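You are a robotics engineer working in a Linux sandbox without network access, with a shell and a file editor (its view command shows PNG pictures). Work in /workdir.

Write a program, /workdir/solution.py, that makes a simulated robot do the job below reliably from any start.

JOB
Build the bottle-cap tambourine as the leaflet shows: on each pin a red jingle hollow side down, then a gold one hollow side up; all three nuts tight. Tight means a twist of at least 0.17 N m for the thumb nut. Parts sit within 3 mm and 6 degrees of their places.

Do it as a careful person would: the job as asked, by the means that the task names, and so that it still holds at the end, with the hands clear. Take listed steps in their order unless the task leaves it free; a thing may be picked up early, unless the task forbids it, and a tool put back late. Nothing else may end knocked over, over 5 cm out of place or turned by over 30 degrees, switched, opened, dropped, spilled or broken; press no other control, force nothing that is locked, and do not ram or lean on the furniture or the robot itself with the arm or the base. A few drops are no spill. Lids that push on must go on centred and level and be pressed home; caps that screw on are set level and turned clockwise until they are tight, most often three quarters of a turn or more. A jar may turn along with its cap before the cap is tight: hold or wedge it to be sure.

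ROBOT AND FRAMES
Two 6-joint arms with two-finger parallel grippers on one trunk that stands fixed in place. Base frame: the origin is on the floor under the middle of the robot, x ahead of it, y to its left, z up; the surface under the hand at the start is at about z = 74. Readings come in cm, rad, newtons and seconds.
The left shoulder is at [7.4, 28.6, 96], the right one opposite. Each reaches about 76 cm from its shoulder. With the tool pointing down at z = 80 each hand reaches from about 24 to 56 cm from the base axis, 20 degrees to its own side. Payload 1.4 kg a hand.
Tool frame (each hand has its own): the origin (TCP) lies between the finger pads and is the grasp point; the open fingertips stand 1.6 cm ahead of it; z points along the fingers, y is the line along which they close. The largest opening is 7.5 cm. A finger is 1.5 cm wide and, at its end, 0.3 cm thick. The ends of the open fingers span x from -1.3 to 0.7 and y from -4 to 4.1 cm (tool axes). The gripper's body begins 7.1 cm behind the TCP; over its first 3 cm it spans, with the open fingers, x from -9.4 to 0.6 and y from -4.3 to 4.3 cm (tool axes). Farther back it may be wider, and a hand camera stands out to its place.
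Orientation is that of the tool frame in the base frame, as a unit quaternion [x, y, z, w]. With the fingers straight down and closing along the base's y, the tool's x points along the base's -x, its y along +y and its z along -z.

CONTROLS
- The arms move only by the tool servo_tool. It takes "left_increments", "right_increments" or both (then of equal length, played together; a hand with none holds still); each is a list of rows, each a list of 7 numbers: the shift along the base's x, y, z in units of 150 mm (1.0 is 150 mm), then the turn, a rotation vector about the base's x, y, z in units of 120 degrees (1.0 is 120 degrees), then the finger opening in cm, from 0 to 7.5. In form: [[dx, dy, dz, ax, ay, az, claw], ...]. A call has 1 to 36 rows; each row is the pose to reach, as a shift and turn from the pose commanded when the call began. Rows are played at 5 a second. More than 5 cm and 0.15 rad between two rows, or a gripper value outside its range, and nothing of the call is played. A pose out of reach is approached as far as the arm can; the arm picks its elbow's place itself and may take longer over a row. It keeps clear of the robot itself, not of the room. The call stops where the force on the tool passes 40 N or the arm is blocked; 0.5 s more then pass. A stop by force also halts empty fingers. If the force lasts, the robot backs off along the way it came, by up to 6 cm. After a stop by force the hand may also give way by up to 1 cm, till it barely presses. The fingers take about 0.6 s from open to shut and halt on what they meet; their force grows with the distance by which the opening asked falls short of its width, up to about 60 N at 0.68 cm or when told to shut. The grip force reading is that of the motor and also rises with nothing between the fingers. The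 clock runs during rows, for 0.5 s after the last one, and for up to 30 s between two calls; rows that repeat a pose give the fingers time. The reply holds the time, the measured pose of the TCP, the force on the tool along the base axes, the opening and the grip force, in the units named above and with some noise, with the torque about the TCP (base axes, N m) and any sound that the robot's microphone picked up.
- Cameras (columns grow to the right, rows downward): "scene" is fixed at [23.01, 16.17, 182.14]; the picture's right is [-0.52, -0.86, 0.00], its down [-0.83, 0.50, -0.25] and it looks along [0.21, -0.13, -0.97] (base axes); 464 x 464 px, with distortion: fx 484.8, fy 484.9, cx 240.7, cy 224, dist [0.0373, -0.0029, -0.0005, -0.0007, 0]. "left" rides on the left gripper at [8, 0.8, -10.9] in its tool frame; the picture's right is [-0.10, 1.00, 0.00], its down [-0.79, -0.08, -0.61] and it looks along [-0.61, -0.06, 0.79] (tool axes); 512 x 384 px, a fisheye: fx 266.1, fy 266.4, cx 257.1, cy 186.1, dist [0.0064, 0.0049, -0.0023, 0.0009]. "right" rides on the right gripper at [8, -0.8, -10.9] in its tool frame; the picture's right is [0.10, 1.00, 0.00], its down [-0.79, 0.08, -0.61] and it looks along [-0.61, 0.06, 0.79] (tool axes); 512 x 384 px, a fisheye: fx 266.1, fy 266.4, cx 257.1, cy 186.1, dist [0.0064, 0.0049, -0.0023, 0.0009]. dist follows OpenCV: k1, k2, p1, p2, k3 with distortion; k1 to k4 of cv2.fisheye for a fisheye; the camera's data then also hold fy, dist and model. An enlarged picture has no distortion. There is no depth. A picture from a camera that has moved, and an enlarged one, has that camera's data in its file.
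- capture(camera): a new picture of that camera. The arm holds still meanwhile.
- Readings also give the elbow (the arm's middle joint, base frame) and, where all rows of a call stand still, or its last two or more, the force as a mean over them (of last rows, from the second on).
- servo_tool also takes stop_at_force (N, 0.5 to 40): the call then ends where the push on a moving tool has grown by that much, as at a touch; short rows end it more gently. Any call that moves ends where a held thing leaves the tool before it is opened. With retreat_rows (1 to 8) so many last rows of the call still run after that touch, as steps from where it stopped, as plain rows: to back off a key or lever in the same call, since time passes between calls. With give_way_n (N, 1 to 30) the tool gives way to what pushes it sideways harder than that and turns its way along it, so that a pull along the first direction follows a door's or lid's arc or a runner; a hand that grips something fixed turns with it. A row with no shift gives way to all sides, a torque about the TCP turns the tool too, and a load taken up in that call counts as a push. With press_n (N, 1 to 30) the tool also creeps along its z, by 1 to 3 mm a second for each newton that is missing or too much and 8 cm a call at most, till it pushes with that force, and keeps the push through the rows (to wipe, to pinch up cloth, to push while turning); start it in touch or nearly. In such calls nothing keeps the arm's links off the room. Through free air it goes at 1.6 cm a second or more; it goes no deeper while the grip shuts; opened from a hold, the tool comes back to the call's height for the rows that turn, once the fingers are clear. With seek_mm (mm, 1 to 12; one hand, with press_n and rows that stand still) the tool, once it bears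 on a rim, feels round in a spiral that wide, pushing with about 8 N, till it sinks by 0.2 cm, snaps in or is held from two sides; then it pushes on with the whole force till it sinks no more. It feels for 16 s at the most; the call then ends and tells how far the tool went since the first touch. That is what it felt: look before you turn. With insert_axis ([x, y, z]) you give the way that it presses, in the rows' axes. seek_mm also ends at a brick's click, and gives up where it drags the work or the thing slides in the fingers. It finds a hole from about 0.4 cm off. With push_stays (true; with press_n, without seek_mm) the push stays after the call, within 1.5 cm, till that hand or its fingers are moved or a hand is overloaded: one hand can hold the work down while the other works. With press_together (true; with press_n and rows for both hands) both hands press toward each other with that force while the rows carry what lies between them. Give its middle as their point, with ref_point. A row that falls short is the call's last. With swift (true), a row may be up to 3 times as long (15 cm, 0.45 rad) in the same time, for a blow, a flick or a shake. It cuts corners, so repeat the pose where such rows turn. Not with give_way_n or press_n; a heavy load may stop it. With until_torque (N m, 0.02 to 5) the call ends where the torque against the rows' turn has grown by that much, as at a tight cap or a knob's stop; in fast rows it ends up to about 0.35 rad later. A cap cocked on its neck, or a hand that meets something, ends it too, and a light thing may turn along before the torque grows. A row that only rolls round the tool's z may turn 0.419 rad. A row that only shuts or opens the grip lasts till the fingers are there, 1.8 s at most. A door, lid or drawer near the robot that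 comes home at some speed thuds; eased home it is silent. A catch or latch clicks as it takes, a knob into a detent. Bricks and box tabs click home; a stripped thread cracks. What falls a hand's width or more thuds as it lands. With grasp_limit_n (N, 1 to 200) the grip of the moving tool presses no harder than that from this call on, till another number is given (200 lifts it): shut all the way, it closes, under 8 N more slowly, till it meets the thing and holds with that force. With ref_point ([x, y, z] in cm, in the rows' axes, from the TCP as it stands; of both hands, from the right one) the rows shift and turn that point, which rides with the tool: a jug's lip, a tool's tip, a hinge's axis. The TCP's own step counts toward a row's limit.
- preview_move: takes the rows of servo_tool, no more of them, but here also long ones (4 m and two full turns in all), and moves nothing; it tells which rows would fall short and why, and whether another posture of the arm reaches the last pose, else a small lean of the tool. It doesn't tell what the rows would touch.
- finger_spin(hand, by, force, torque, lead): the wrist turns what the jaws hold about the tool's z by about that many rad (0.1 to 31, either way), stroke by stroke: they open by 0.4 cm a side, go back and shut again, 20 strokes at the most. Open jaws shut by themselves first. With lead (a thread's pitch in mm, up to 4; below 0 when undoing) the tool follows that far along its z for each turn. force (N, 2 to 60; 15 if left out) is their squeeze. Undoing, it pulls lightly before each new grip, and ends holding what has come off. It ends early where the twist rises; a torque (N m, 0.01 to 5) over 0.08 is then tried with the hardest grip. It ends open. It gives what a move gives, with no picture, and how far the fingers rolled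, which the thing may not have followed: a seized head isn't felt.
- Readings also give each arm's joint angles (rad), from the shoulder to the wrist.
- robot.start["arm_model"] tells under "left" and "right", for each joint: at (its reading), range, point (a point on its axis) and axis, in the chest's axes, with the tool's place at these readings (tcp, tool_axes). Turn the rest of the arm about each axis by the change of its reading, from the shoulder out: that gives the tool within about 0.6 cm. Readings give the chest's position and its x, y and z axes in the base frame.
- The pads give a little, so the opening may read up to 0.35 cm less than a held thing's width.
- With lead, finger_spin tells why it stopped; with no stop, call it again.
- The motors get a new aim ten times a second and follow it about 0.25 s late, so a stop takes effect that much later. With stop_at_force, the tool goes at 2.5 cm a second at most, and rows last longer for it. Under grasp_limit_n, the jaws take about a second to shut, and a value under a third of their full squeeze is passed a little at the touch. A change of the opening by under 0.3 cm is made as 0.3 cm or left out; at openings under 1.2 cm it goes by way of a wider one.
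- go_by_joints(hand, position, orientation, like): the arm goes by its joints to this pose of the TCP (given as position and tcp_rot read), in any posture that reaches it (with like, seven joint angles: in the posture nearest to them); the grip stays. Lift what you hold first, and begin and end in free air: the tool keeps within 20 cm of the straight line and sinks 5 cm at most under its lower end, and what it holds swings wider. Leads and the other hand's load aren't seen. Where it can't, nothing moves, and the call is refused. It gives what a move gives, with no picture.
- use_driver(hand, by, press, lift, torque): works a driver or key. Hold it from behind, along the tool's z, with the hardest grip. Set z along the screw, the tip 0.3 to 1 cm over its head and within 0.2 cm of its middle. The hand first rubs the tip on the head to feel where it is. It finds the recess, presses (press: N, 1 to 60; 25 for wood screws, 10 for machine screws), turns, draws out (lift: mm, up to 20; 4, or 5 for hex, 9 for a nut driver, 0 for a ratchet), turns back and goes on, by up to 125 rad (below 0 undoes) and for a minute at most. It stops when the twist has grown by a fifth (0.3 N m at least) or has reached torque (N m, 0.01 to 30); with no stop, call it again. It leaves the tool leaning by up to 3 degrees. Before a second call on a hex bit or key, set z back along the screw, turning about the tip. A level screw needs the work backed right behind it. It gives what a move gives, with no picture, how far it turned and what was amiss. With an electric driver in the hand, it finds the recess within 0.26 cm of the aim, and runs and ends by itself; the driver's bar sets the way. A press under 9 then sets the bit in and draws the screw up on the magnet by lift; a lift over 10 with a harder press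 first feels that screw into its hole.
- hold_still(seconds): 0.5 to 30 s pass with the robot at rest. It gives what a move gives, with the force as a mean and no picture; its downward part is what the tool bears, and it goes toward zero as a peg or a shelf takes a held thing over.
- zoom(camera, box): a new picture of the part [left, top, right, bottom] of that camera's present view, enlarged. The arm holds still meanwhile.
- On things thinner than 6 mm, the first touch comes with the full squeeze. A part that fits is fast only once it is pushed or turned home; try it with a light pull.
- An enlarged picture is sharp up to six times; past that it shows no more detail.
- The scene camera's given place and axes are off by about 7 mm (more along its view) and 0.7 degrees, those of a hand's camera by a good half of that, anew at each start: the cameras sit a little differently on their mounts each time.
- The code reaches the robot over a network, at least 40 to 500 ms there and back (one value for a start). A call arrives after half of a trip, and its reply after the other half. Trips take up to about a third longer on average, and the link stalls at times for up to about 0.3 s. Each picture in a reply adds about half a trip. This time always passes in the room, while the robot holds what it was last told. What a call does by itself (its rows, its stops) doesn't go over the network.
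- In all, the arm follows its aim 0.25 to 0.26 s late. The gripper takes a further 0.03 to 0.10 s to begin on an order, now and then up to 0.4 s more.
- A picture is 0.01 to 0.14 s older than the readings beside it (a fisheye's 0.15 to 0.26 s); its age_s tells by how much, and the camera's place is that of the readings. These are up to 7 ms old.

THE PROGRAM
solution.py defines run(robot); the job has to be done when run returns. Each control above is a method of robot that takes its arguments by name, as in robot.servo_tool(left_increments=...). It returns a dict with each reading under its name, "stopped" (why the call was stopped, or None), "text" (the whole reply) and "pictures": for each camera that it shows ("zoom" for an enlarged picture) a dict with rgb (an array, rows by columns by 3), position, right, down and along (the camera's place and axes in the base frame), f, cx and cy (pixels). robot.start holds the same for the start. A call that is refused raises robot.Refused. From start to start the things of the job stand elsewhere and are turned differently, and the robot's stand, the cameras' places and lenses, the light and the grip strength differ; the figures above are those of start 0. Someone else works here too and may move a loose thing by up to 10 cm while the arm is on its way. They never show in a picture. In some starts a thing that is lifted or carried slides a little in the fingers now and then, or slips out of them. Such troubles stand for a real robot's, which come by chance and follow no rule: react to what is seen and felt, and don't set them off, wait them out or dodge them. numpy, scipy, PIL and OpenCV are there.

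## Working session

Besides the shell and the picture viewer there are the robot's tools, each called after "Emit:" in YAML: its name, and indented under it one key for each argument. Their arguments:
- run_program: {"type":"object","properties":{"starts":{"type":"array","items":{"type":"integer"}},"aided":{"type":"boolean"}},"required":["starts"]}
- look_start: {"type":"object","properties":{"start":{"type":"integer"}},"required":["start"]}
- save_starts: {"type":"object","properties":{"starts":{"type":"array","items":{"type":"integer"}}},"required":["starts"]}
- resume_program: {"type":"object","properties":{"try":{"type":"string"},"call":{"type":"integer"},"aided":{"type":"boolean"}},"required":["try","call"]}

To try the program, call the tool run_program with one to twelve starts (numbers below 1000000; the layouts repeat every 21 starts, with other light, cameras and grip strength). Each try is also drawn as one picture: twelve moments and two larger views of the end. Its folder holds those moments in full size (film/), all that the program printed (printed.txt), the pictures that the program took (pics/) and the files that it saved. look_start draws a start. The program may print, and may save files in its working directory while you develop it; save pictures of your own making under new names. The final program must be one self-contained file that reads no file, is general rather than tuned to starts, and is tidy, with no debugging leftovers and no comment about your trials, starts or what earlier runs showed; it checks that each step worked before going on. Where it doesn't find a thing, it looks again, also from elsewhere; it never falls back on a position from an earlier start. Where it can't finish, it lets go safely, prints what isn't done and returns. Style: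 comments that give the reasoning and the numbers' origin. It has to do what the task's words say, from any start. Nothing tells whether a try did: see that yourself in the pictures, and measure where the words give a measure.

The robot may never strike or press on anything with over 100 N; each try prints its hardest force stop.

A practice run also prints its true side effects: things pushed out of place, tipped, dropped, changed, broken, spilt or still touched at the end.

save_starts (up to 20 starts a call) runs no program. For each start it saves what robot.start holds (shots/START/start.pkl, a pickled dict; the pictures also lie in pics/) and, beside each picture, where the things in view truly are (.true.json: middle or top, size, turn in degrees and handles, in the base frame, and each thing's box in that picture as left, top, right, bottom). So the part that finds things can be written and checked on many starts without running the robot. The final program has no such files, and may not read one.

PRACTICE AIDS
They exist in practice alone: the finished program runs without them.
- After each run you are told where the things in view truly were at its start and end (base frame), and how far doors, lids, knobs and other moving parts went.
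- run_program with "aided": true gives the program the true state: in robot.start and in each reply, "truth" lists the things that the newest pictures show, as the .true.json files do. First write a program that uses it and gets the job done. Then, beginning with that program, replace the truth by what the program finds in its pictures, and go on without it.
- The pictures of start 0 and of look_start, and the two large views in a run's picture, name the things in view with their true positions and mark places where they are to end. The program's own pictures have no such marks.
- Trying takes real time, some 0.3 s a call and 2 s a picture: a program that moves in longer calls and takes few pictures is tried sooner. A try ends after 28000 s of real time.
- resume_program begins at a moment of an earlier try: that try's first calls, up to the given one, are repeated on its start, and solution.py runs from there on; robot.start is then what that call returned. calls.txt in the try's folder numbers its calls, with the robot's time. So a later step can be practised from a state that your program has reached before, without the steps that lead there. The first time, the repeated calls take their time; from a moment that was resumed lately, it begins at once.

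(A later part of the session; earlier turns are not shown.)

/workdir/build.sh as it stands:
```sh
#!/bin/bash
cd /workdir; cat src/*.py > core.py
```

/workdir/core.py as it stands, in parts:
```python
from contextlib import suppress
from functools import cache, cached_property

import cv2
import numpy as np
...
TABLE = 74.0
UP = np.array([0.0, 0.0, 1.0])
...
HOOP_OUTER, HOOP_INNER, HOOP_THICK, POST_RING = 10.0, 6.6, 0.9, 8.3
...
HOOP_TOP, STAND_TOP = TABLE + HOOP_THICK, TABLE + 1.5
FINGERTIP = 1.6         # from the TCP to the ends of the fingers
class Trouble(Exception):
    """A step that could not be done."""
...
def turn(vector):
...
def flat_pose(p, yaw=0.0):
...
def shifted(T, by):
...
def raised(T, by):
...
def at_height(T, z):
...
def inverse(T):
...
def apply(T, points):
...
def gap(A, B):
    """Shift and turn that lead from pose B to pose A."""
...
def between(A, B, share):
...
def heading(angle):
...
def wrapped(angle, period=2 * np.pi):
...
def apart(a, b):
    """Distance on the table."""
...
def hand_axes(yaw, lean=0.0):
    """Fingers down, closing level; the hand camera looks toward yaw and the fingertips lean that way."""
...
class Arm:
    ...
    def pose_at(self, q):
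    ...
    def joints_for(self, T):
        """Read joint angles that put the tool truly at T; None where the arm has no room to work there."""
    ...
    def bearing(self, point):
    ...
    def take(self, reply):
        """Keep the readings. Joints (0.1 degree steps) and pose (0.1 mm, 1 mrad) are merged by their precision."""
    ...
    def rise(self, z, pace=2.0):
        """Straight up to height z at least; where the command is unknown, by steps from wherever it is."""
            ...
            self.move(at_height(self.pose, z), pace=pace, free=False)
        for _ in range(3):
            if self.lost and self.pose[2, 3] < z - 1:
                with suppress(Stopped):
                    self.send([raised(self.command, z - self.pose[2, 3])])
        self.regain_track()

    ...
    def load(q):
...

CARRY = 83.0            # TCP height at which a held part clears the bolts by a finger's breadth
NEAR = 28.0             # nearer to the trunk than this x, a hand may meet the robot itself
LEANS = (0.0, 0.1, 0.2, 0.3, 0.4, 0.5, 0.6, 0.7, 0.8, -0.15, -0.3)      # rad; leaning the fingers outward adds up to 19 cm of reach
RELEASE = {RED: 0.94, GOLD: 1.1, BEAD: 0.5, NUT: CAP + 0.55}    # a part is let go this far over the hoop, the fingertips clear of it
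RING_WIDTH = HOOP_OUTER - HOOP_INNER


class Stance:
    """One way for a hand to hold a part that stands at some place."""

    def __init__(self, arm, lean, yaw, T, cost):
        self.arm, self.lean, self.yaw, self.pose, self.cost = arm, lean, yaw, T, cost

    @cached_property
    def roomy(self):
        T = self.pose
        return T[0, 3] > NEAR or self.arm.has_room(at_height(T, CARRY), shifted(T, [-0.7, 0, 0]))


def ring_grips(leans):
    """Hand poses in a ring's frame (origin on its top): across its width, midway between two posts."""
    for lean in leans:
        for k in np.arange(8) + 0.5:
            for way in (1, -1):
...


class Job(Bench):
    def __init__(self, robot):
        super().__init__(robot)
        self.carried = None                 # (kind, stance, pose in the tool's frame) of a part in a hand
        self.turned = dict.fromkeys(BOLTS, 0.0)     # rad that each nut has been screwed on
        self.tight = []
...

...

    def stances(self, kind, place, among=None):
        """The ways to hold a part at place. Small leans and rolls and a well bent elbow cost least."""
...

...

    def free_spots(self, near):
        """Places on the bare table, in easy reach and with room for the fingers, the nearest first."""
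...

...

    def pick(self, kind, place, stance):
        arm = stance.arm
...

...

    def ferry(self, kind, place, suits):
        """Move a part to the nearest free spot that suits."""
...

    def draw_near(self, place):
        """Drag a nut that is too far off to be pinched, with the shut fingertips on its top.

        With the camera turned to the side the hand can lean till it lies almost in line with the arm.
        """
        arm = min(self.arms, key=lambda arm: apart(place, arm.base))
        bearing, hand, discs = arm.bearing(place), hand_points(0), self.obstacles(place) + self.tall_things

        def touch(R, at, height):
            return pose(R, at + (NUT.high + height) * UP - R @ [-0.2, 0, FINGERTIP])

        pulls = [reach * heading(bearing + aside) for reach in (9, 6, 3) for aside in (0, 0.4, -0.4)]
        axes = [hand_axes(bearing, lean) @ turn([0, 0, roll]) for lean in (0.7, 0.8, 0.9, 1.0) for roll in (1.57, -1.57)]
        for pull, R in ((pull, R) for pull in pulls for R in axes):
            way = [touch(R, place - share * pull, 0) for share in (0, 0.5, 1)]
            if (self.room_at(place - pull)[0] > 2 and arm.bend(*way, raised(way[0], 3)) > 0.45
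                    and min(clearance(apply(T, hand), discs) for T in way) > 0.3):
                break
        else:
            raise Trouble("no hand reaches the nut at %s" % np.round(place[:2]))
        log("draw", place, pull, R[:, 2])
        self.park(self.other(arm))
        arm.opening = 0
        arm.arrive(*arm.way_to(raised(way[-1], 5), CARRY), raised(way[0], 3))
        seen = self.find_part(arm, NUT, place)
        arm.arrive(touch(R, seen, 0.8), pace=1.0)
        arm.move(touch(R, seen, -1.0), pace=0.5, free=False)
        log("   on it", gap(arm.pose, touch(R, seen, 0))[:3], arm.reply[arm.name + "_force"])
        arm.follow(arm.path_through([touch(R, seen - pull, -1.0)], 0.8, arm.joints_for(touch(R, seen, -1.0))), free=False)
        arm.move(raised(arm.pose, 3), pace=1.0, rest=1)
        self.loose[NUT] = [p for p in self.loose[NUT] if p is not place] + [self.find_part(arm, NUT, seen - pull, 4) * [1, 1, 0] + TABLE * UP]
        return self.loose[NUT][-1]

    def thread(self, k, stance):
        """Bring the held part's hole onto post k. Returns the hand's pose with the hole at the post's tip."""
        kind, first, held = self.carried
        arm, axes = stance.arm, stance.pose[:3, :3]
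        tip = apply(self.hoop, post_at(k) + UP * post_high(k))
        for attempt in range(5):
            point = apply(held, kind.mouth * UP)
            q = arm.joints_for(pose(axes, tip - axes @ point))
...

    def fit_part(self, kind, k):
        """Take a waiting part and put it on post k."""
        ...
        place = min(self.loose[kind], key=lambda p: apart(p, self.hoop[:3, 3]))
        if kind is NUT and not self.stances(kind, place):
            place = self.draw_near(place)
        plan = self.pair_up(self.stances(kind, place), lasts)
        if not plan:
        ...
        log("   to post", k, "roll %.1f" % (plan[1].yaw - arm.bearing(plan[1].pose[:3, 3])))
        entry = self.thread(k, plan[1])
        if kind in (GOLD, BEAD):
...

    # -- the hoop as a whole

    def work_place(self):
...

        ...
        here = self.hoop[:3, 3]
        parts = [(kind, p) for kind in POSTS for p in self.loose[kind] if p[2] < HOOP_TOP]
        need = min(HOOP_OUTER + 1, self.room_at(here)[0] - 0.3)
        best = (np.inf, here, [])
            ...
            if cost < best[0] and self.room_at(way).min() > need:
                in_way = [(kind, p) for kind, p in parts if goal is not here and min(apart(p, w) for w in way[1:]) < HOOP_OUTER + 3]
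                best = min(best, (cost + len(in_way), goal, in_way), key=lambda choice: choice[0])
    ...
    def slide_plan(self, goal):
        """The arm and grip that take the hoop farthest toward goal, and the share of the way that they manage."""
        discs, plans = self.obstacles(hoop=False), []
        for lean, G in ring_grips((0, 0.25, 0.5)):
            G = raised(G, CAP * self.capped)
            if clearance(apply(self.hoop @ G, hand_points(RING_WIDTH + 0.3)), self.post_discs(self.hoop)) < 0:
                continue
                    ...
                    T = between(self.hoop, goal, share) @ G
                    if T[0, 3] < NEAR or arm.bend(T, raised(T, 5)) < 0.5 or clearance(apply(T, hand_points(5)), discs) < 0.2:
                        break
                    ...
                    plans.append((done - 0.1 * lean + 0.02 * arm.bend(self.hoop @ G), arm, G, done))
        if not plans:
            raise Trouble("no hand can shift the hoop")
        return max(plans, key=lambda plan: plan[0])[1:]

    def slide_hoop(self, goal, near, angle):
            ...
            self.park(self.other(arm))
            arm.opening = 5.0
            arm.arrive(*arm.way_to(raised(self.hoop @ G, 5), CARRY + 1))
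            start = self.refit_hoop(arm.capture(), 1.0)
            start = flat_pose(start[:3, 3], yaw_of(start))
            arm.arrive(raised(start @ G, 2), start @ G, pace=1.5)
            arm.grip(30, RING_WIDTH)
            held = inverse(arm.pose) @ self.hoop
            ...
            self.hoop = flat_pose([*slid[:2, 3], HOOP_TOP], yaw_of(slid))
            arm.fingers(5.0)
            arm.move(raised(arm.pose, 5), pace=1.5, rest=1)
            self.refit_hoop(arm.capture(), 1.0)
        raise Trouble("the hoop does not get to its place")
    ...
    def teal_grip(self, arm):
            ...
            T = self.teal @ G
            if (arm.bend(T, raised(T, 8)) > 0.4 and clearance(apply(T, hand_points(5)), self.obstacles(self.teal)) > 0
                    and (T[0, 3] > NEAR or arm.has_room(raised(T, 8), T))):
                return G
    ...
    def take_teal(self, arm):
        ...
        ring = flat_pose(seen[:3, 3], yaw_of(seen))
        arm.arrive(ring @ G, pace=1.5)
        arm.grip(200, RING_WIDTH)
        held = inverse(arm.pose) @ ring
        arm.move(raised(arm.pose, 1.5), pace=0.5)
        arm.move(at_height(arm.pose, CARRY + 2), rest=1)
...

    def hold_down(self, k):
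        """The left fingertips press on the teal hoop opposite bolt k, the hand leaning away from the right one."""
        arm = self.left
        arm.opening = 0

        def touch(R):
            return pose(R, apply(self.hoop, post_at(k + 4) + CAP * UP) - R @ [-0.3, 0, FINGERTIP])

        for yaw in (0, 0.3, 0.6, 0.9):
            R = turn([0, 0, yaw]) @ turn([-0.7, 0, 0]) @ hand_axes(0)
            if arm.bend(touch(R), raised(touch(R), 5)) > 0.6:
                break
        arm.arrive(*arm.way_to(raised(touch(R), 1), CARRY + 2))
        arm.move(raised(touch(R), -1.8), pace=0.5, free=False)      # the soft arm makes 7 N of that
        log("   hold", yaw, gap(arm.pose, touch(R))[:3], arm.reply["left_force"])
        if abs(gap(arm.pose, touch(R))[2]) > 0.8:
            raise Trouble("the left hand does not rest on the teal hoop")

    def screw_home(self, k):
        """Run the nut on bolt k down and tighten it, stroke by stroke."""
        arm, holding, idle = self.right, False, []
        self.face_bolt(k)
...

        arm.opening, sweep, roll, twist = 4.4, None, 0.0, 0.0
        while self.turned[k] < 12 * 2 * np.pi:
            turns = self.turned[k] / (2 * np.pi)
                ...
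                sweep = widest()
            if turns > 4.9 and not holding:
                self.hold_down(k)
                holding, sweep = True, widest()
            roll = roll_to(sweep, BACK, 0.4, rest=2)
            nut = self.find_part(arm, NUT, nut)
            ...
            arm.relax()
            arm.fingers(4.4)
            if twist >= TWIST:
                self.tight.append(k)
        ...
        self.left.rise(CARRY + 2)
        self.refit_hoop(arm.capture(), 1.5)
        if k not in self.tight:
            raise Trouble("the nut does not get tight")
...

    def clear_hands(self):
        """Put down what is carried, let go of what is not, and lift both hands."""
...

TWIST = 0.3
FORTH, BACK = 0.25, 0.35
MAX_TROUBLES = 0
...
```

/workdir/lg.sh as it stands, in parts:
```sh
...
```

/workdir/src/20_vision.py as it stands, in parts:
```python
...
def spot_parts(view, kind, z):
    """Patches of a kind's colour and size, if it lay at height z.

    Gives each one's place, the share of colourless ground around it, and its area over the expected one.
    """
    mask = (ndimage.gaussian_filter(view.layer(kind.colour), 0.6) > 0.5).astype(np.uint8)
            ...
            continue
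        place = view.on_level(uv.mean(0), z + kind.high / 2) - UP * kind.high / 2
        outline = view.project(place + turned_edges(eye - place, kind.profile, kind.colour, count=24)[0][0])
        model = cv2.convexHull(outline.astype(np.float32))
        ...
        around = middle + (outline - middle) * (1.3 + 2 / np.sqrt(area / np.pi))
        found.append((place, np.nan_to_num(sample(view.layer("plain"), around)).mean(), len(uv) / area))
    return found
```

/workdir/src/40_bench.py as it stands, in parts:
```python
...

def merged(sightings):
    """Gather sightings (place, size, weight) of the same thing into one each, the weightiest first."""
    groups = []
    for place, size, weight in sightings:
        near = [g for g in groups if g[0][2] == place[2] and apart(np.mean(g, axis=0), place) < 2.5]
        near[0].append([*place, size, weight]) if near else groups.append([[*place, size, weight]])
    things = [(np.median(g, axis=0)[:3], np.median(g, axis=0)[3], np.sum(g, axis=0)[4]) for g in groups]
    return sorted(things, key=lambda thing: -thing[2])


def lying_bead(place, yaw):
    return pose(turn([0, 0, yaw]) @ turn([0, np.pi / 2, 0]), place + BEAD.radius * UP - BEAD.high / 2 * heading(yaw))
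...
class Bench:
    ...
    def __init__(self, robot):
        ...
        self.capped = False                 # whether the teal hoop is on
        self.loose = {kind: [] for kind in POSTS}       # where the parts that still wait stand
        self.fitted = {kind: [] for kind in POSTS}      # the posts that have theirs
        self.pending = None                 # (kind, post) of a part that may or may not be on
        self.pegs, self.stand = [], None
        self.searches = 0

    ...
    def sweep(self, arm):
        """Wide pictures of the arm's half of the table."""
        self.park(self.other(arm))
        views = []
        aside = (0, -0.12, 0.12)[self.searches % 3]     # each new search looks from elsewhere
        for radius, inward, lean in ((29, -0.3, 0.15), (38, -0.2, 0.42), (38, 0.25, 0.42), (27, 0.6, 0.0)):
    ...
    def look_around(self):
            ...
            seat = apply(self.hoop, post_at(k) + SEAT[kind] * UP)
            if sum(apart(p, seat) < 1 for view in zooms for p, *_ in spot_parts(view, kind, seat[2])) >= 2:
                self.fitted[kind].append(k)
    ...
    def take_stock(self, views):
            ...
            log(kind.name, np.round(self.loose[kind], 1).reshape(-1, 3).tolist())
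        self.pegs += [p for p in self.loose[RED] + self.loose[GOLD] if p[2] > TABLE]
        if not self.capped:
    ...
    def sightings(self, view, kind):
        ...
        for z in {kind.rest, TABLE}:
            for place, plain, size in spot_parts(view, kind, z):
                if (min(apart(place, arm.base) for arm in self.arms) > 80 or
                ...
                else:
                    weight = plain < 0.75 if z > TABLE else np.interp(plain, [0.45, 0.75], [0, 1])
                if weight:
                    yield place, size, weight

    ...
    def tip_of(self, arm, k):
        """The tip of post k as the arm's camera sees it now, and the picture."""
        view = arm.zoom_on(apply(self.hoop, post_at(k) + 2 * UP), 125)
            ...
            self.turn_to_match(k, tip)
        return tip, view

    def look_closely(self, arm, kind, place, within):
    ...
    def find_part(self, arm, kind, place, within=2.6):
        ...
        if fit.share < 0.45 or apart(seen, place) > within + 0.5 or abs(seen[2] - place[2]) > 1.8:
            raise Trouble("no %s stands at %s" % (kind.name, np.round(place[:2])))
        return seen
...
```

```bash
cd /workdir; python - <<'E'
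def sub(path, old, new):
    s=open(path).read(); assert s.count(old)==1,(path,old[:50],s.count(old)); open(path,'w').write(s.replace(old,new))
sub('src/20_vision.py','''        place = view.on_level(uv.mean(0), z + kind.high / 2) - UP * kind.high / 2
''','''        place = np.r_[view.on_level(uv.mean(0), z + kind.high / 2)[:2], z]
''')
J='src/50_job.py'
s=open(J).read()
def cut(a,b,new):
    global s
    i=s.index(a); j=s.index(b,i); s=s[:i]+new+s[j:]
def rep(old,new):
    global s
    assert s.count(old)==1,(old[:60],s.count(old)); s=s.replace(old,new)

cut('CARRY = 83.0','def ring_grips','''CARRY = 83.0            # TCP height at which a held part clears the bolts by a finger's breadth
NEAR = 28.0             # nothing is put down nearer to the trunk than this x
LEANS = (0.0, 0.1, 0.2, 0.3, 0.4, 0.5, 0.6, 0.7, -0.15, -0.3)   # rad; leaning the fingers outward adds up to 17 cm of reach
RELEASE = {RED: 0.95, GOLD: 1.1, BEAD: 0.5, NUT: CAP + 0.55}    # a part is let go this far over the hoop, the fingertips clear of it
PART_OPENING, RING_OPENING = 4.8, 6.0       # about 1 cm to spare on each side; the jingles wait 5.2 cm apart
RING_WIDTH = HOOP_OUTER - HOOP_INNER + 0.1  # flat pads don't get into the curve
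# Where to aim (tool x, y; cm) after a part has met the tip of its post, which takes a miss of 0.15 cm.
RETRIES = [(0, 0), (0.12, 0), (-0.12, 0), (0, 0), (0, 0.13), (0, -0.13), (0.26, 0), (-0.26, 0)]


class Stance:
    """One way for a hand to hold a part that stands at some place."""

    def __init__(self, arm, lean, yaw, T, cost):
        self.arm, self.lean, self.yaw, self.pose, self.cost = arm, lean, yaw, T, cost

    @cached_property
    def roomy(self):
        T = self.pose
        return not near_trunk(T) or self.arm.has_room(at_height(T, CARRY), shifted(T, [-1, 0, 0]))


''')
rep('''        self.carried = None                 # (kind, stance, pose in the tool's frame) of a part in a hand
''','''        self.carried = None                 # (kind, stance, pose in the tool's frame) of what a hand holds
        self.tried = []                     # the stances used since the last step that worked
''')
cut('    def stances(','    def free_spots','''    def stances(self, kind, place, among=None, yaws=None):
        """The ways to hold a part at place. Small leans and rolls and a well bent elbow cost least."""
        discs, hand, found = self.obstacles(place), hand_points(PART_OPENING), []
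        for arm, lean in among or [(arm, lean) for arm in self.arms for lean in LEANS]:
            failed = sum(old.arm is arm and old.lean == lean for old in self.tried)
            for yaw in yaws or arm.bearing(place) + np.array([0, 0.5, -0.5, 1, -1, 1.5, -1.5]):
                T = kind.grip(place, yaw, lean)
                bent = arm.bend(T, at_height(T, CARRY))
                if bent > 0.35 and clearance(apply(T, hand), discs) > 0.15:
                    cost = abs(lean) + 0.4 * abs(wrapped(yaw - arm.bearing(place))) + 1.5 * max(0, 0.8 - bent) + 0.15 * failed
                    found.append(Stance(arm, lean, yaw, T, cost + 2 * (clearance(apply(T, hand), self.tall_things) < 0)))
        return found

    def pair_up(self, firsts, lasts, tilt=0.0):
        """The cheapest two stances of one arm between which the part tilts that much; with the lean kept, it stays level."""
        pairs = [(a, b) for a in firsts for b in lasts if a.arm is b.arm and np.isclose(abs(a.lean - b.lean), tilt)]
        for a, b in sorted(pairs, key=lambda pair: pair[0].cost + pair[1].cost):
            self.park(self.other(a.arm))
            if a.roomy and b.roomy:
                return a, b

''')
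cut('    def pick(','    def ferry(','''    def hover(self, kind, stance):
        stance.arm.opening = PART_OPENING
        stance.arm.arrive(*stance.arm.way_to(raised(stance.pose, kind.high + 1.8), CARRY))

    def lift(self, kind, place, stance, grip, lies):
        """Take the part that was listed at place and has the pose lies, with the hand at grip."""
        arm = stance.arm
        arm.come_down(grip, kind.high + 1.2)
        arm.grip(22, 2 * kind.radius)
        self.loose[kind] = [p for p in self.loose[kind] if p is not place]
        self.carried = kind, stance, inverse(arm.pose) @ lies
        arm.move(raised(arm.pose, 1.2), pace=0.5)       # slowly off the peg

    def pick(self, kind, place, stance):
        arm = stance.arm
        log(kind.name, "from", place, arm.name, "lean", stance.lean, "roll %.1f" % (stance.yaw - arm.bearing(place)), "t", arm.reply["t"])
        self.tried.append(stance)
        self.hover(kind, stance)
        try:
            seen = self.find_part(arm, kind, place)
        except Trouble:
            if kind is BEAD:
                self.stand_up(place, *self.find_lying_bead(arm, place))
            raise
        self.lift(kind, place, stance, kind.grip(seen, stance.yaw, stance.lean), flat_pose(seen))

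    def let_go(self):
        self.carried[1].arm.fingers(PART_OPENING)
        self.carried = None

    def set_down(self, goal, stance):
        kind, _, held = self.carried
        arm, R = stance.arm, stance.pose[:3, :3]
        rims = apply(held, np.vstack([circle(r, z, 12)[0] for r, z in kind.profile])) @ R.T
        T = pose(R, goal - [*rims[:, :2].mean(0), rims[:, 2].min()])
        arm.move(*arm.way_to(raised(T, 1.5), CARRY))
        arm.move(raised(T, -0.3), pace=0.5, free=False)
        arm.relax()
        self.let_go()
        arm.rise(CARRY)
        self.loose[kind].append(goal)

    def stand_up(self, place, middle, bore):
        """Tip a lying bead by 66 degrees in the fingers and set it down; from over 48 it falls upright by itself."""
        among = [(arm, lean) for arm in self.arms for lean in (-0.5, -0.35, 0.65, 0.8)]
        yaws, spots = [bore, bore + np.pi], self.free_spots(place)[:40:2]
        # If no hand can lean that way where the bead lies, it is first laid elsewhere, its bore toward the arm.
        for tilt, firsts in ((1.15, self.stances(BEAD, place, among, yaws)), (0, self.stances(BEAD, place, None, yaws))):
            leans = among if tilt else {(a.arm, a.lean): 0 for a in firsts}
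            for spot in spots if firsts else []:
                plan = self.pair_up(firsts, self.stances(BEAD, spot, leans), tilt)
                if plan:
                    first, last = plan
                    log("stand up", first.arm.name, first.lean, "roll %.1f" % wrapped(first.yaw - first.arm.bearing(place)), last.lean, spot)
                    self.hover(BEAD, first)
                    middle, bore = self.find_lying_bead(first.arm, place)
                    yaw = first.yaw + wrapped(bore - first.yaw, np.pi)
                    self.lift(BEAD, place, first, BEAD.grip(middle, yaw, first.lean), lying_bead(middle, yaw))
                    return self.set_down(spot, last)

''')
cut('    def draw_near(','    def fit_part(','''    def draw_near(self, place):
        """Drag a nut that is too far off to be pinched, with the shut fingertips hooked behind it.

        With the camera turned to the side the hand can lean till it lies almost in line with the arm.
        """
        arm = min(self.arms, key=lambda arm: apart(place, arm.base))
        hand, discs, plans = hand_points(0), self.obstacles(place), []

        def hook(R, at):
            behind = R[:, 2] * [1, 1, 0] / np.linalg.norm(R[:2, 2])
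            return pose(R, at + (NUT.radius + 0.8) * behind + 0.4 * UP - R @ [-0.1, 0, FINGERTIP])

        for lean, roll, aside, length in product((0.7, 0.8, 0.9, 1.0), (1.57, -1.57), (0, 0.2, -0.2, 0.4, -0.4), (8, 5, 3)):
            yaw = arm.bearing(place) + aside
            R, pull = hand_axes(yaw, lean) @ turn([0, 0, roll]), -length * heading(yaw)
            way = [hook(R, place + share * pull) for share in (0, 0.5, 1)]
            if self.room_at(place + pull)[0] > 2 and arm.bend(*way, at_height(way[0], CARRY)) > 0.45:
                points = np.vstack([apply(T, hand) for T in way])
                if clearance(points, discs) > 0.3:
                    plans.append((lean + abs(aside) - 0.1 * length + 2 * (clearance(points, self.tall_things) < 0), R, pull))
        if not plans:
            raise Trouble("no hand reaches the nut at %s" % np.round(place[:2]))
        _, R, pull = min(plans, key=lambda plan: plan[0])
        log("draw", place, pull, R[:, 2])
        self.park(self.other(arm))
        arm.opening = 0
        arm.arrive(*arm.way_to(raised(hook(R, place + pull), 6), CARRY), raised(hook(R, place), 3))
        seen = self.find_part(arm, NUT, place)
        arm.arrive(raised(hook(R, seen), 1.5), pace=1.0)
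        pressed = raised(hook(R, seen), -1.2)       # a few newtons keep the tips on the table
        arm.move(pressed, pace=0.5, free=False)
        log("   on it", gap(arm.pose, hook(R, seen))[:3], arm.reply[arm.name + "_force"])
        arm.follow(arm.path_through([shifted(pressed, pull)], 0.8, arm.joints_for(pressed)), free=False)
        arm.move(raised(hook(R, seen + pull), 3), pace=1.0, rest=1)
        drawn = np.r_[self.find_part(arm, NUT, seen + pull, 4)[:2], TABLE]
        self.loose[NUT] = [drawn if p is place else p for p in self.loose[NUT]]
        return drawn

    def thread(self, k, stance):
        """Bring the held part's hole onto post k. Returns the hand's pose with the hole at the post's tip, and that tip."""
        kind, first, guess = self.carried
        arm, axes, held = stance.arm, stance.pose[:3, :3], guess
        tip, retries = apply(self.hoop, post_at(k) + UP * post_high(k)), list(RETRIES)
        for _ in range(len(RETRIES) + 3):
            point = apply(held, kind.mouth * UP)
            q = arm.joints_for(pose(axes, tip - axes @ point))
            if q is None or not retries:
                break
            hover = arm.pose_at(arm.sunk(q, point, tip[2] + kind.radius + kind.mouth + 0.5))    # from there the tip shows
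            arm.arrive(*arm.way_to(hover, CARRY))
            held = self.held_part(arm, kind, held)
            self.carried, point = (kind, first, held), apply(held, kind.mouth * UP) + [*retries[0], 0]
            tip = self.tip_of(arm, k)
            log("   miss", arm.landing(arm.q, [point], [tip]))
            for _ in range(4):
                t = arm.reply["t"]  # DEV
                aimed = arm.aim([point], [tip], 0.05)
                if not aimed:
                    break
                tip = self.tip_of(arm, k)
                log("   aimed", "%.1f s" % (arm.reply["t"] - t), arm.landing(arm.q, [point], [tip]))
                if np.linalg.norm(arm.landing(arm.q, [point], [tip])) < 0.075:
                    break
            if not aimed:
                continue
            R = arm.pose_at(arm.sunk(arm.q, point, tip[2]))[:3, :3]
            entry = pose(R, tip - R @ point)
            self.pending = kind, k
            arm.sink(point, tip[2] - 0.5, raised(entry, -0.9))
            log("   down", apply(arm.pose, point) - tip, arm.reply[arm.name + "_force"])
            if apply(arm.pose, point)[2] < tip[2] - 0.55:       # a part that stands on the tip reads 0.2 to 0.3 lower
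                return entry, tip
            log("   BLOCKED")
            retries.pop(0)
            arm.move(raised(arm.pose, 1.2), pace=0.6, free=False)
        raise Trouble("the %s does not go onto its post" % kind.name)

''')
rep('''        if kind is NUT and not self.stances(kind, place):
            place = self.draw_near(place)
''','''        for _ in range(3):
            if kind is NUT and not self.stances(kind, place):
                place = self.draw_near(place)
''')
cut('        entry = self.thread(k, plan[1])','    # -- the hoop as a whole','''        entry, tip = self.thread(k, plan[1])
        if kind is not NUT:
            arm.move(raised(entry, RELEASE[kind] + kind.mouth - post_high(k)), pace=0.5, free=False)
        self.let_go()
        arm.move(raised(entry, 1.0), pace=1.2, rest=1)
        seat = tip + (SEAT[kind] + 0.5 * (kind is NUT) - post_high(k)) * UP
        if np.linalg.norm(self.find_part(arm, kind, seat, 0.8) - seat) > 0.8:
            raise Trouble("the %s does not sit on its post" % kind.name)
        self.fitted[kind].append(k)
        self.pending = None

''')
rep('''        parts = [(kind, p) for kind in POSTS for p in self.loose[kind] if p[2] < HOOP_TOP]
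''','')
rep('''for kind, p in parts if goal''','''for kind, p in self.on_table() if goal''')
rep('''hand_points(RING_WIDTH + 0.3)''','''hand_points(RING_WIDTH + 0.2)''')
rep('''clearance(apply(T, hand_points(5)), discs) < 0.2:''','''clearance(apply(T, hand), discs) < 0.2:''')
rep('''        discs, plans = self.obstacles(hoop=False), []
''','''        hand, discs, plans = hand_points(RING_OPENING), self.obstacles(hoop=False), []
''')
rep('''        if not plans:
            raise Trouble("no hand can shift the hoop")
        return max(plans, key=lambda plan: plan[0])[1:]
''','''        for _, arm, G, share in sorted(plans, key=lambda plan: -plan[0]):
            way = [raised(self.hoop @ G, 5)] + [between(self.hoop, goal, s) @ G for s in np.linspace(0, share, 4)]
            self.park(self.other(arm))
            if not any(map(near_trunk, way)) or arm.has_room(*way):
                return arm, G, share
        raise Trouble("no hand can shift the hoop")
''')
rep('''            self.park(self.other(arm))
            arm.opening = 5.0
            arm.arrive(*arm.way_to(raised(self.hoop @ G, 5), CARRY + 1))''','''            arm.opening = RING_OPENING
            arm.arrive(*arm.way_to(raised(self.hoop @ G, 5), CARRY + 1))''')
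rep('''            arm.arrive(raised(start @ G, 2), start @ G, pace=1.5)
''','''            arm.come_down(start @ G, 2.5)
''')
rep('''            arm.fingers(5.0)
            arm.move(raised(arm.pose, 5)''','''            arm.fingers(RING_OPENING)
            arm.move(raised(arm.pose, 5)''')
rep('''clearance(apply(T, hand_points(5)), self.obstacles(self.teal)) > 0
                    and (T[0, 3] > NEAR or arm.has_room(raised(T, 8), T))):''','''clearance(apply(T, hand_points(RING_OPENING)), self.obstacles(self.teal)) > 0
                    and (not near_trunk(T) or arm.has_room(raised(T, 8), T))):''')
rep('''        arm.opening = 5.0
        for height in (6, 2):''','''        arm.opening = RING_OPENING
        for height in (6, 2.5):''')
rep('''        arm.arrive(ring @ G, pace=1.5)
        arm.grip(200, RING_WIDTH)
        held = inverse(arm.pose) @ ring
''','''        arm.come_down(ring @ G, 2)
        arm.grip(200, RING_WIDTH)
        held = inverse(arm.pose) @ ring
        self.carried = None, Stance(arm, 0, 0, arm.pose, 0), held
''')
rep('''        arm.fingers(5.0)
        self.capped = True
''','''        arm.fingers(RING_OPENING)
        self.carried, self.capped = None, True
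''')
cut('    def hold_down(','    def screw_home','''    def hold_down(self, k):
        """The left fingertips press on the teal hoop opposite bolt k, the hand leaning away from the right one."""
        arm = self.left
        arm.opening = 0

        def touch(R):
            return pose(R, apply(self.hoop, post_at(k + 4) + CAP * UP) - R @ [-0.3, 0, FINGERTIP])

        for yaw in (0, 0.3, 0.6, 0.9):
            R = turn([0, 0, yaw]) @ turn([-0.7, 0, 0]) @ hand_axes(0)
            if arm.bend(touch(R), raised(touch(R), 5)) > 0.6:
                break
        arm.arrive(*arm.way_to(raised(touch(R), 4), CARRY + 2))
        self.refit_hoop(arm.capture(), 2.5, least=0.2)      # the free strokes have pushed it about
        arm.arrive(raised(touch(R), 1.5), pace=1.5)
        arm.move(raised(touch(R), -1.8), pace=0.5, free=False)      # the soft arm makes 7 N of that
        log("   hold", yaw, gap(arm.pose, touch(R))[:3], arm.reply["left_force"])
        if abs(gap(arm.pose, touch(R))[2]) > 0.9:
            raise Trouble("the left hand does not rest on the teal hoop")

''')
rep('''            if turns > 4.9 and not holding:
                self.hold_down(k)
''','''            if turns > 4.9 and not holding:
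                self.hoop = shifted(self.hoop, (nut - apply(self.hoop, post_at(k))) * [1, 1, 0])
                self.hold_down(k)
''')
rep('''        arm.opening, sweep, roll, twist = 4.4, None, 0.0, 0.0
''','''        arm.opening, sweep, roll, twist = PART_OPENING, None, 0.0, 0.0
''')
rep('''            arm.fingers(4.4)
''','''            arm.fingers(PART_OPENING)
''')
rep('''        self.refit_hoop(arm.capture(), 1.5)
        if k not in''','''        self.refit_hoop(arm.capture(), 2.5)
        if k not in''')
cut('    def clear_hands(','TWIST = 0.3','''    def put_back(self):
        """Set a carried part on the table, or the teal hoop where it was taken."""
        kind, stance, _ = self.carried
        arm = stance.arm
        arm.rise(CARRY + 2)
        if kind is None:
            arm.move(*arm.way_to(raised(stance.pose, 1.5), CARRY + 2))
            arm.move(stance.pose, pace=0.5, free=False)
            return arm.fingers(RING_OPENING)
        for spot in self.free_spots(arm.pose[:3, 3])[:25]:
            lasts = self.stances(kind, spot, [(arm, stance.lean)])
            plan = self.pair_up(lasts, lasts)
            if plan:
                return self.set_down(spot, plan[0])

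    def clear_hands(self):
        """Put down what is carried, let go of what is not, and lift both hands."""
        if self.carried:
            arm = self.carried[1].arm
            # What has shifted in the fingers may be jammed on a post, and would lift the hoop with it.
            if arm.width > 1 and not (arm.lost and self.pending):
                with suppress(Trouble):
                    self.put_back()
            self.carried = None
        for arm in self.arms:
            if arm.opening == 0 and arm.width > 0.1:
                arm.fingers(min(arm.width + 2, 7.5))
            arm.rise(CARRY + 2)

    def build(self):
        """Work through the leaflet. After any trouble the hands are cleared and everything is looked for anew."""
        troubles = 0
        while self.next_step() and troubles <= MAX_TROUBLES:
            try:
                if troubles:
                    self.clear_hands()
                    self.look_around()
                self.next_step()[1]()
                troubles, self.tried = 0, []
            except (Trouble, self.left.robot.Refused) as trouble:
                log("TROUBLE", self.next_step() and self.next_step()[0], trouble)
                troubles += 1
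            checkpoint(self)
        self.clear_hands()
        for arm in self.arms:
            self.park(arm)


''')
rep('FORTH, BACK = 0.25, 0.35','FORTH, BACK = 0.22, 0.33')
open(J,'w').write(s)
sub('src/40_bench.py','''        return tip, view
''','''        return tip
''')
sub('src/40_bench.py',''' camera sees it now, and the picture."""''',''' camera sees it now."""''')
sub('src/10_base.py','''from functools import cache, cached_property
''','''from functools import cache, cached_property
from itertools import product
''')
E
./build.sh; python -m pyflakes core.py 2>/dev/null | head; grep -n "\.opening" core.py | grep -i kind
cat > tmp/stock.py <<'E'
from dev import *
import core
def views_at(d,job,lo,hi):
    tp=read(d+'/tape.pkl'); V=[]
    for i,(name,kw,r) in enumerate(tp[1:],1):
        if isinstance(r,str) or i>hi: continue
        if name=='capture' and i>=lo: V.append(View(getattr(job,kw['camera']),list(unpack(r)['pictures'].values())[0]))
        elif 'left_position' in r and name!='capture' and name!='zoom':
            for a in job.arms: a.take(r)
    return V
for a in sys.argv[1:]:
    r,ck,lo,hi=a.split(':'); d=glob.glob('/workdir/runs/*_start'+r)[-1]
    job=harness.load(d+'/ck_%s.pkl'%ck,None); job.pending=None
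    core.log=lambda *w:print(*w) if w[0]=='   ' and w[1] in sys.argv[0]+'red jingle gold jingle nut bead' else None
    V=views_at(d,job,int(lo),int(hi)); print('==',a,len(V),{k.name:v for k,v in job.fitted.items()}); job.take_stock(V)
E
grep -nE "TROUBLE|\] hoop \[|checkpoint" runs/026_start21/log.txt | cut -d: -f2 | cut -c1-60 | paste -sd' ' | cut -c1-700;  grep -nE "TROUBLE|\] hoop \[|checkpoint" runs/026_start30/log.txt | cut -d: -f2 | cut -c1-50 | paste -sd' ' | cut -c1-700
```

```text
[34] hoop [51.62  2.48 74.9 ] -13 [34] checkpoint [59] checkpoint [78] checkpoint [94] checkpoint [110] checkpoint [124] checkpoint [174] TROUBLE a gold jingle the gold jingle does not go onto [174] checkpoint [206] hoop [44.69 -4.11 74.9 ] -12 [208] TROUBLE a gold jingle no gold jingle stands at [ 30. - [208] checkpoint [235] hoop [44.69 -4.12 74.9 ] -12 [249] checkpoint [275] checkpoint [290] checkpoint [307] checkpoint [307] TROUBLE a gold jingle a gold jingle is missing [307] checkpoint [334] hoop [44.59 -4.22 74.9 ] -11 [334] TROUBLE a gold jingle a gold jingle is missing [334] checkpoint [360] hoop [44.59 -4.15 74.9 ] -11 [360] TROUBLE a gold jingle a gold jingle is missing [360] check
[34] hoop [50.64  4.49 74.9 ] -88 [34] checkpoint [57] TROUBLE a red jingle stopped in row 10 (right [57] checkpoint [86] hoop [ 41.71 -12.2   74.9 ] -125 [99] checkpoint [114] checkpoint [128] checkpoint [143] checkpoint [143] TROUBLE a red jingle a red jingle is missing [143] checkpoint [170] hoop [ 41.6  -12.31  74.9 ] -125 [172] TROUBLE a red jingle no red jingle stands at [172] checkpoint [199] hoop [ 41.58 -12.27  74.9 ] -125 [201] TROUBLE a red jingle no red jingle stands at [201] checkpoint
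```

```bash
cd /workdir; ./py tmp/stock.py 21:360:335:360 30:199:173:199 2>&1 | cut -c1-420 | tr -d ' ' | head -20; for s in 26 29 32 33 35 37 38 39 40 41; do ./py tmp/stock.py $s:34:1:34 2>&1 | grep -E "gold|nut|bead|Error" | python -c "
import sys,re
for l in sys.stdin:
    name=l.split('[')[0].strip(); T=eval(l[l.index('['):]); print(name[:4],' '.join('%s%.2f/%.1f'%('' if p[2]>74 else 't',s,w) for p,s,w in T),end=' | ')
print()"; done
```

```text
==21:360:335:3608{'redjingle':[1,2,4,5,7],'goldjingle':[1,2,4,5],'bead':[],'nut':[]}
redjingle[]
goldjingle[([58.8,-29.7,74.0],0.63,4.0),([30.8,-14.2,74.0],0.65,3.0),([34.9,-18.0,74.0],0.61,2.0),([33.9,-28.2,74.0],0.65,2.0)]
bead[([33.9,28.8,74.0],0.81,3.0),([37.9,18.6,74.0],0.75,3.0),([29.8,43.6,74.0],0.68,2.0),([50.8,-0.5,74.0],0.63,0.6),([45.3,-40.5,74.0],0.87,0.5)]
nut[([58.6,-29.7,74.0],0.75,4.0),([30.8,-14.2,74.0],0.82,3.0),([33.8,-28.1,74.0],0.85,3.0),([34.8,-17.9,74.0],0.74,2.0)]
Traceback(mostrecentcalllast):
File"/workdir/tmp/stock.py",line13,in<module>
job=harness.load(d+'/ck_%s.pkl'%ck,None);job.pending=None
File"/workdir/harness.py",line17,inload
u=U(open(path,'rb'));u.robot=robot;returnu.load()
~~~~^^^^^^^^^^^
FileNotFoundError:[Errno2]Nosuchfileordirectory:'/workdir/runs/026_start30/ck_199.pkl'Traceback (most recent call last):
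  File "<string>", line 4, in <module>
    name=l.split('[')[0].strip(); T=eval(l[l.index('['):]); print(name[:4],' '.join('%s%.2f/%.1f'%('' if p[2]>74 else 't',s,w) for p,s,w in T),end=' | ')
                                    ~~~~^^^^^^^^^^^^^^^^^^
  File "<string>", line 1
    [], 'gold jingle': [], 'bead': [], 'nut': []}
                                                ^
SyntaxError: unmatched '}'
Traceback (most recent call last):
  File "<string>", line 4, in <module>
    name=l.split('[')[0].strip(); T=eval(l[l.index('['):]); print(name[:4],' '.join('%s%.2f/%.1f'%('' if p[2]>74 else 't',s,w) for p,s,w in T),end=' | ')
                                    ~~~~^^^^^^^^^^^^^^^^^^
  File "<string>", line 1
    [], 'gold jingle': [], 'bead': [], 'nut': []}
                                                ^
SyntaxError: unmatched '}'
Traceback (most recent call last):
  File "<string>", line 4, in <module>
    name=l.split('[')[0].strip(); T=eval(l[l.index('['):]); print(name[:4],' '.join('%s%.2f/%.1f'%('' if p[2]>74 else 't',s,w) for p,s,w in T),end=' | ')
                                    ~~~~^^^^^^^^^^^^^^^^^^
  File "<string>", line 1
    [], 'gold jingle': [], 'bead': [], 'nut': []}
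                                                ^
SyntaxError: unmatched '}'
Traceback (most recent call last):
  File "<string>", line 4, in <module>
    name=l.split('[')[0].strip(); T=eval(l[l.index('['):]); print(name[:4],' '.join('%s%.2f/%.1f'%('' if p[2]>74 else 't',s,w) for p,s,w in T),end=' | ')
                                    ~~~~^^^^^^^^^^^^^^^^^^
  File "<string>", line 1
    [], 'gold jingle': [], 'bead': [], 'nut': []}
                                                ^
SyntaxError: unmatched '}'
Traceback (most recent call last):
  File "<string>", line 4, in <module>
    name=l.split('[')[0].strip(); T=eval(l[l.index('['):]); print(name[:4],' '.join('%s%.2f/%.1f'%('' if p[2]>74 else 't',s,w) for p,s,w in T),end=' | ')
                                    ~~~~^^^^^^^^^^^^^^^^^^
  File "<string>", line 1
    [], 'gold jingle': [], 'bead': [], 'nut': []}
                                                ^
SyntaxError: unmatched '}'
Traceback (most recent call last):
  File "<string>", line 4, in <module>
    name=l.split('[')[0].strip(); T=eval(l[l.index('['):]); print(name[:4],' '.join('%s%.2f/%.1f'%('' if p[2]>74 else 't',s,w) for p,s,w in T),end=' | ')
                                    ~~~~^^^^^^^^^^^^^^^^^^
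  File "<string>", line 1
    [], 'gold jingle': [], 'bead': [], 'nut': []}
                                                ^
SyntaxError: unmatched '}'
Traceback (most recent call last):
  File "<string>", line 4, in <module>
    name=l.split('[')[0].strip(); T=eval(l[l.index('['):]); print(name[:4],' '.join('%s%.2f/%.1f'%('' if p[2]>74 else 't',s,w) for p,s,w in T),end=' | ')
                                    ~~~~^^^^^^^^^^^^^^^^^^
  File "<string>", line 1
    [], 'gold jingle': [], 'bead': [], 'nut': []}
                                                ^
SyntaxError: unmatched '}'
Traceback (most recent call last):
  File "<string>", line 4, in <module>
    name=l.split('[')[0].strip(); T=eval(l[l.index('['):]); print(name[:4],' '.join('%s%.2f/%.1f'%('' if p[2]>74 else 't',s,w) for p,s,w in T),end=' | ')
                                    ~~~~^^^^^^^^^^^^^^^^^^
  File "<string>", line 1
    [], 'gold jingle': [], 'bead': [], 'nut': []}
                                                ^
SyntaxError: unmatched '}'
Traceback (most recent call last):
  File "<string>", line 4, in <module>
    name=l.split('[')[0].strip(); T=eval(l[l.index('['):]); print(name[:4],' '.join('%s%.2f/%.1f'%('' if p[2]>74 else 't',s,w) for p,s,w in T),end=' | ')
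                                    ~~~~^^^^^^^^^^^^^^^^^^
  File "<string>", line 1
    [], 'gold jingle': [], 'bead': [], 'nut': []}
                                                ^
SyntaxError: unmatched '}'
Traceback (most recent call last):
  File "<string>", line 4, in <module>
    name=l.split('[')[0].strip(); T=eval(l[l.index('['):]); print(name[:4],' '.join('%s%.2f/%.1f'%('' if p[2]>74 else 't',s,w) for p,s,w in T),end=' | ')
                                    ~~~~^^^^^^^^^^^^^^^^^^
  File "<string>", line 1
    [], 'gold jingle': [], 'bead': [], 'nut': []}
                                                ^
SyntaxError: unmatched '}'
```

```bash
cd /workdir; python - <<'E'
def sub(path, old, new):
    s=open(path).read(); assert s.count(old)==1,(path,old[:50],s.count(old)); open(path,'w').write(s.replace(old,new))
V='src/20_vision.py'; B='src/40_bench.py'; J='src/50_job.py'
sub(V,'''if it lay at height z.

    Gives each one's place, the share of colourless ground around it, and its area over the expected one.
    """''','''if it lay at height z: (place, share of colourless ground around it)."""''')
sub(V,''', len(uv) / area))''','''))''')
s=open(B).read()
def cut(a,b,new):
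    global s
    i=s.index(a); j=s.index(b,i); s=s[:i]+new+s[j:]
cut('def merged(','def lying_bead','''def merged(sightings):
    """One place for each thing among sightings (place, weight), the weightiest first."""
    groups = []
    for place, weight in sightings:
        near = [g for g in groups if g[0][2] == place[2] and apart(np.mean(g, axis=0), place) < 2.5]
        near[0].append([*place, weight]) if near else groups.append([[*place, weight]])
    return [np.median(g, axis=0)[:3] for g in sorted(groups, key=lambda g: -np.sum(g, axis=0)[3])]


''')
cut('        self.loose = {kind: [] for kind in POSTS}\n        for kind','        self.pegs += [p','''        # From afar, a gold jingle that has strayed onto the table looks like a nut.
        doubts = self.ruled_out + [(GOLD, p) for p in self.loose[NUT]]
        for kind in POSTS:
            places = merged(sighting for view in views for sighting in self.sightings(view, kind))
            places.sort(key=lambda p: (sum(k is kind and np.linalg.norm(p - d) < 1.5 for k, d in doubts), p[2] != kind.rest))
            log("   ", kind.name, np.round(places, 0).reshape(-1, 3)[:9].tolist())
            if kind is NUT:
                places = [p for p in places if all(np.linalg.norm(p - gold) > 1.5 for gold in self.loose[GOLD])]
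            self.loose[kind] = places[:len(POSTS[kind]) - len(self.fitted[kind])]
''')
s=s.replace('for place, plain, size in spot_parts','for place, plain in spot_parts').replace('yield place, size, weight','yield place, weight')
s=s.replace('''                else:
                    weight = plain < 0.75 if z > TABLE else np.interp(plain, [0.45, 0.75], [0, 1])
''','''                elif z > TABLE:
                    weight = plain < 0.75
                else:       # the pegs' feet look like beads
                    weight = np.interp(plain, [0.45, 0.75], [0, 1]) * all(apart(place, peg) > 2.5 for peg in self.pegs)
''')
s=s.replace("for p, *_ in spot_parts","for p, _ in spot_parts")
s=s.replace('''        self.pegs, self.stand = [], None
''','''        self.ruled_out = []                 # (kind, place) where a close look found no such part
        self.pegs, self.stand = [], None
''')
s=s.replace('''            raise Trouble("no %s stands at''','''            self.ruled_out.append((kind, place))
            raise Trouble("no %s stands at''')
open(B,'w').write(s)
E
./build.sh; sed -i 's/job.pending=None/job.pending=None; job.ruled_out=[]; job.loose={k:[] for k in job.loose} if ck=="34" else job.loose; job.pegs=[] if ck=="34" else job.pegs/; s/print(.==.,a.*; job.take/print("==",a,end=" "); job.take/' tmp/stock.py; sed -i 's/core.log=.*/core.log=lambda *w:print(w[1][:4],"".join("p" if p[2]>74 else "t" for p in w[2]),w[2] if len(sys.argv)<4 else "",end=" | ") if w[0]=="   " else None/' tmp/stock.py;  echo '    print()' >> tmp/stock.py; ./py tmp/stock.py 30:201:173:199 21:208:175:206 | tr -d ' ' | sed 's/\.0//g'; ./py tmp/stock.py $(for s in 21 26 29 30 32 33 35 37 38 39 40 41 1; do echo $s:34:1:34; done)
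```

```text
==30:201:173:199redp[[38,-25,76]]|goldppppptttt[[54,-29,77],[57,-25,77],[59,-20,77],[52,-34,77],[61,-16,77],[65,-13,74],[53,-40,74],[62,-25,74],[64,-20,74]]|beadttttt[[61,19,74],[36,14,74],[36,20,74],[43,-20,74],[36,-19,74]]|nutttttttttt[[49,-46,74],[38,-36,74],[39,-27,74],[64,-14,74],[53,-40,74],[61,-25,74],[59,-30,74],[64,-20,74],[56,-35,74]]|
==21:208:175:206red[]|goldppppptttt[[50,-24,77],[50,-29,77],[50,-34,77],[51,-39,77],[30,-16,77],[35,-18,74],[53,-41,74],[59,-30,74],[34,-28,74]]|beadtttttt[[34,29,74],[38,19,74],[30,43,74],[52,1,74],[52,-6,74],[37,-3,74]]|nuttttt[[59,-30,74],[34,-28,74],[35,-18,74],[53,-41,74]]|
== 21:34:1:34 red  ppppp  | gold ppppptttt  | bead ttt  | nut ttttt  | 
== 26:34:1:34 red  ppppp  | gold ppppptttt  | bead tttt  | nut ttttt  | 
== 29:34:1:34 red  ppppp  | gold ppppptttt  | bead ttttt  | nut ttttt  | 
== 30:34:1:34 red  ppppp  | gold ppppppttt  | bead ttt  | nut tttttttt  | 
== 32:34:1:34 red  ppppp  | gold ppppppttt  | bead ttt  | nut ttttttt  | 
== 33:34:1:34 red  ppppp  | gold ppppptttt  | bead ttt  | nut ttttttt  | 
== 35:34:1:34 red  ppppp  | gold ppppptttt  | bead ttt  | nut tttt  | 
== 37:34:1:34 red  ppppp  | gold ppppptttt  | bead ttt  | nut ttt  | 
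== 38:34:1:34 red  ppppp  | gold ppppptttt  | bead ttt  | nut tttttt  | 
== 39:34:1:34 red  ppppp  | gold ppppptttt  | bead ttt  | nut ttttt  | 
== 40:34:1:34 red  ppppp  | gold ppppptttt  | bead ttt  | nut ttttt  | 
== 41:34:1:34 red  ppppp  | gold ppppptttt  | bead ttt  | nut ttttttt  | 
== 1:34:1:34 red  pppppt  | gold ppppptttt  | bead tttt  | nut tttt  | 
```

```bash
cd /workdir; ./py pic.py 400 3 30:172,201 21:208; ./lg.sh 30 170 172; ./lg.sh 21 206 208
```

```text
== /workdir/runs/026_start30
[170] hoop [ 41.6 -12.31 74.9 ] -125
[170] red jingle from [ 38.18 -24.68 76.2 ] right lean 0.0 roll 0.0 t 389.9
[172] found red jingle 1 [-0.15 -0.01 -0.02] share 0.23
[172] TROUBLE a red jingle no red jingle stands at [ 38. -25.]
== /workdir/runs/026_start21
[206] hoop [44.69 -4.11 74.9 ] -12
[206] gold jingle from [ 30.2 -16.09 76.7 ] right lean 0.3 roll 0.0 t 443.6
[208] found gold jingle 1 [-0.76 0.69 -0. ] share 0.11
[208] TROUBLE a gold jingle no gold jingle stands at [ 30. -16.]
```

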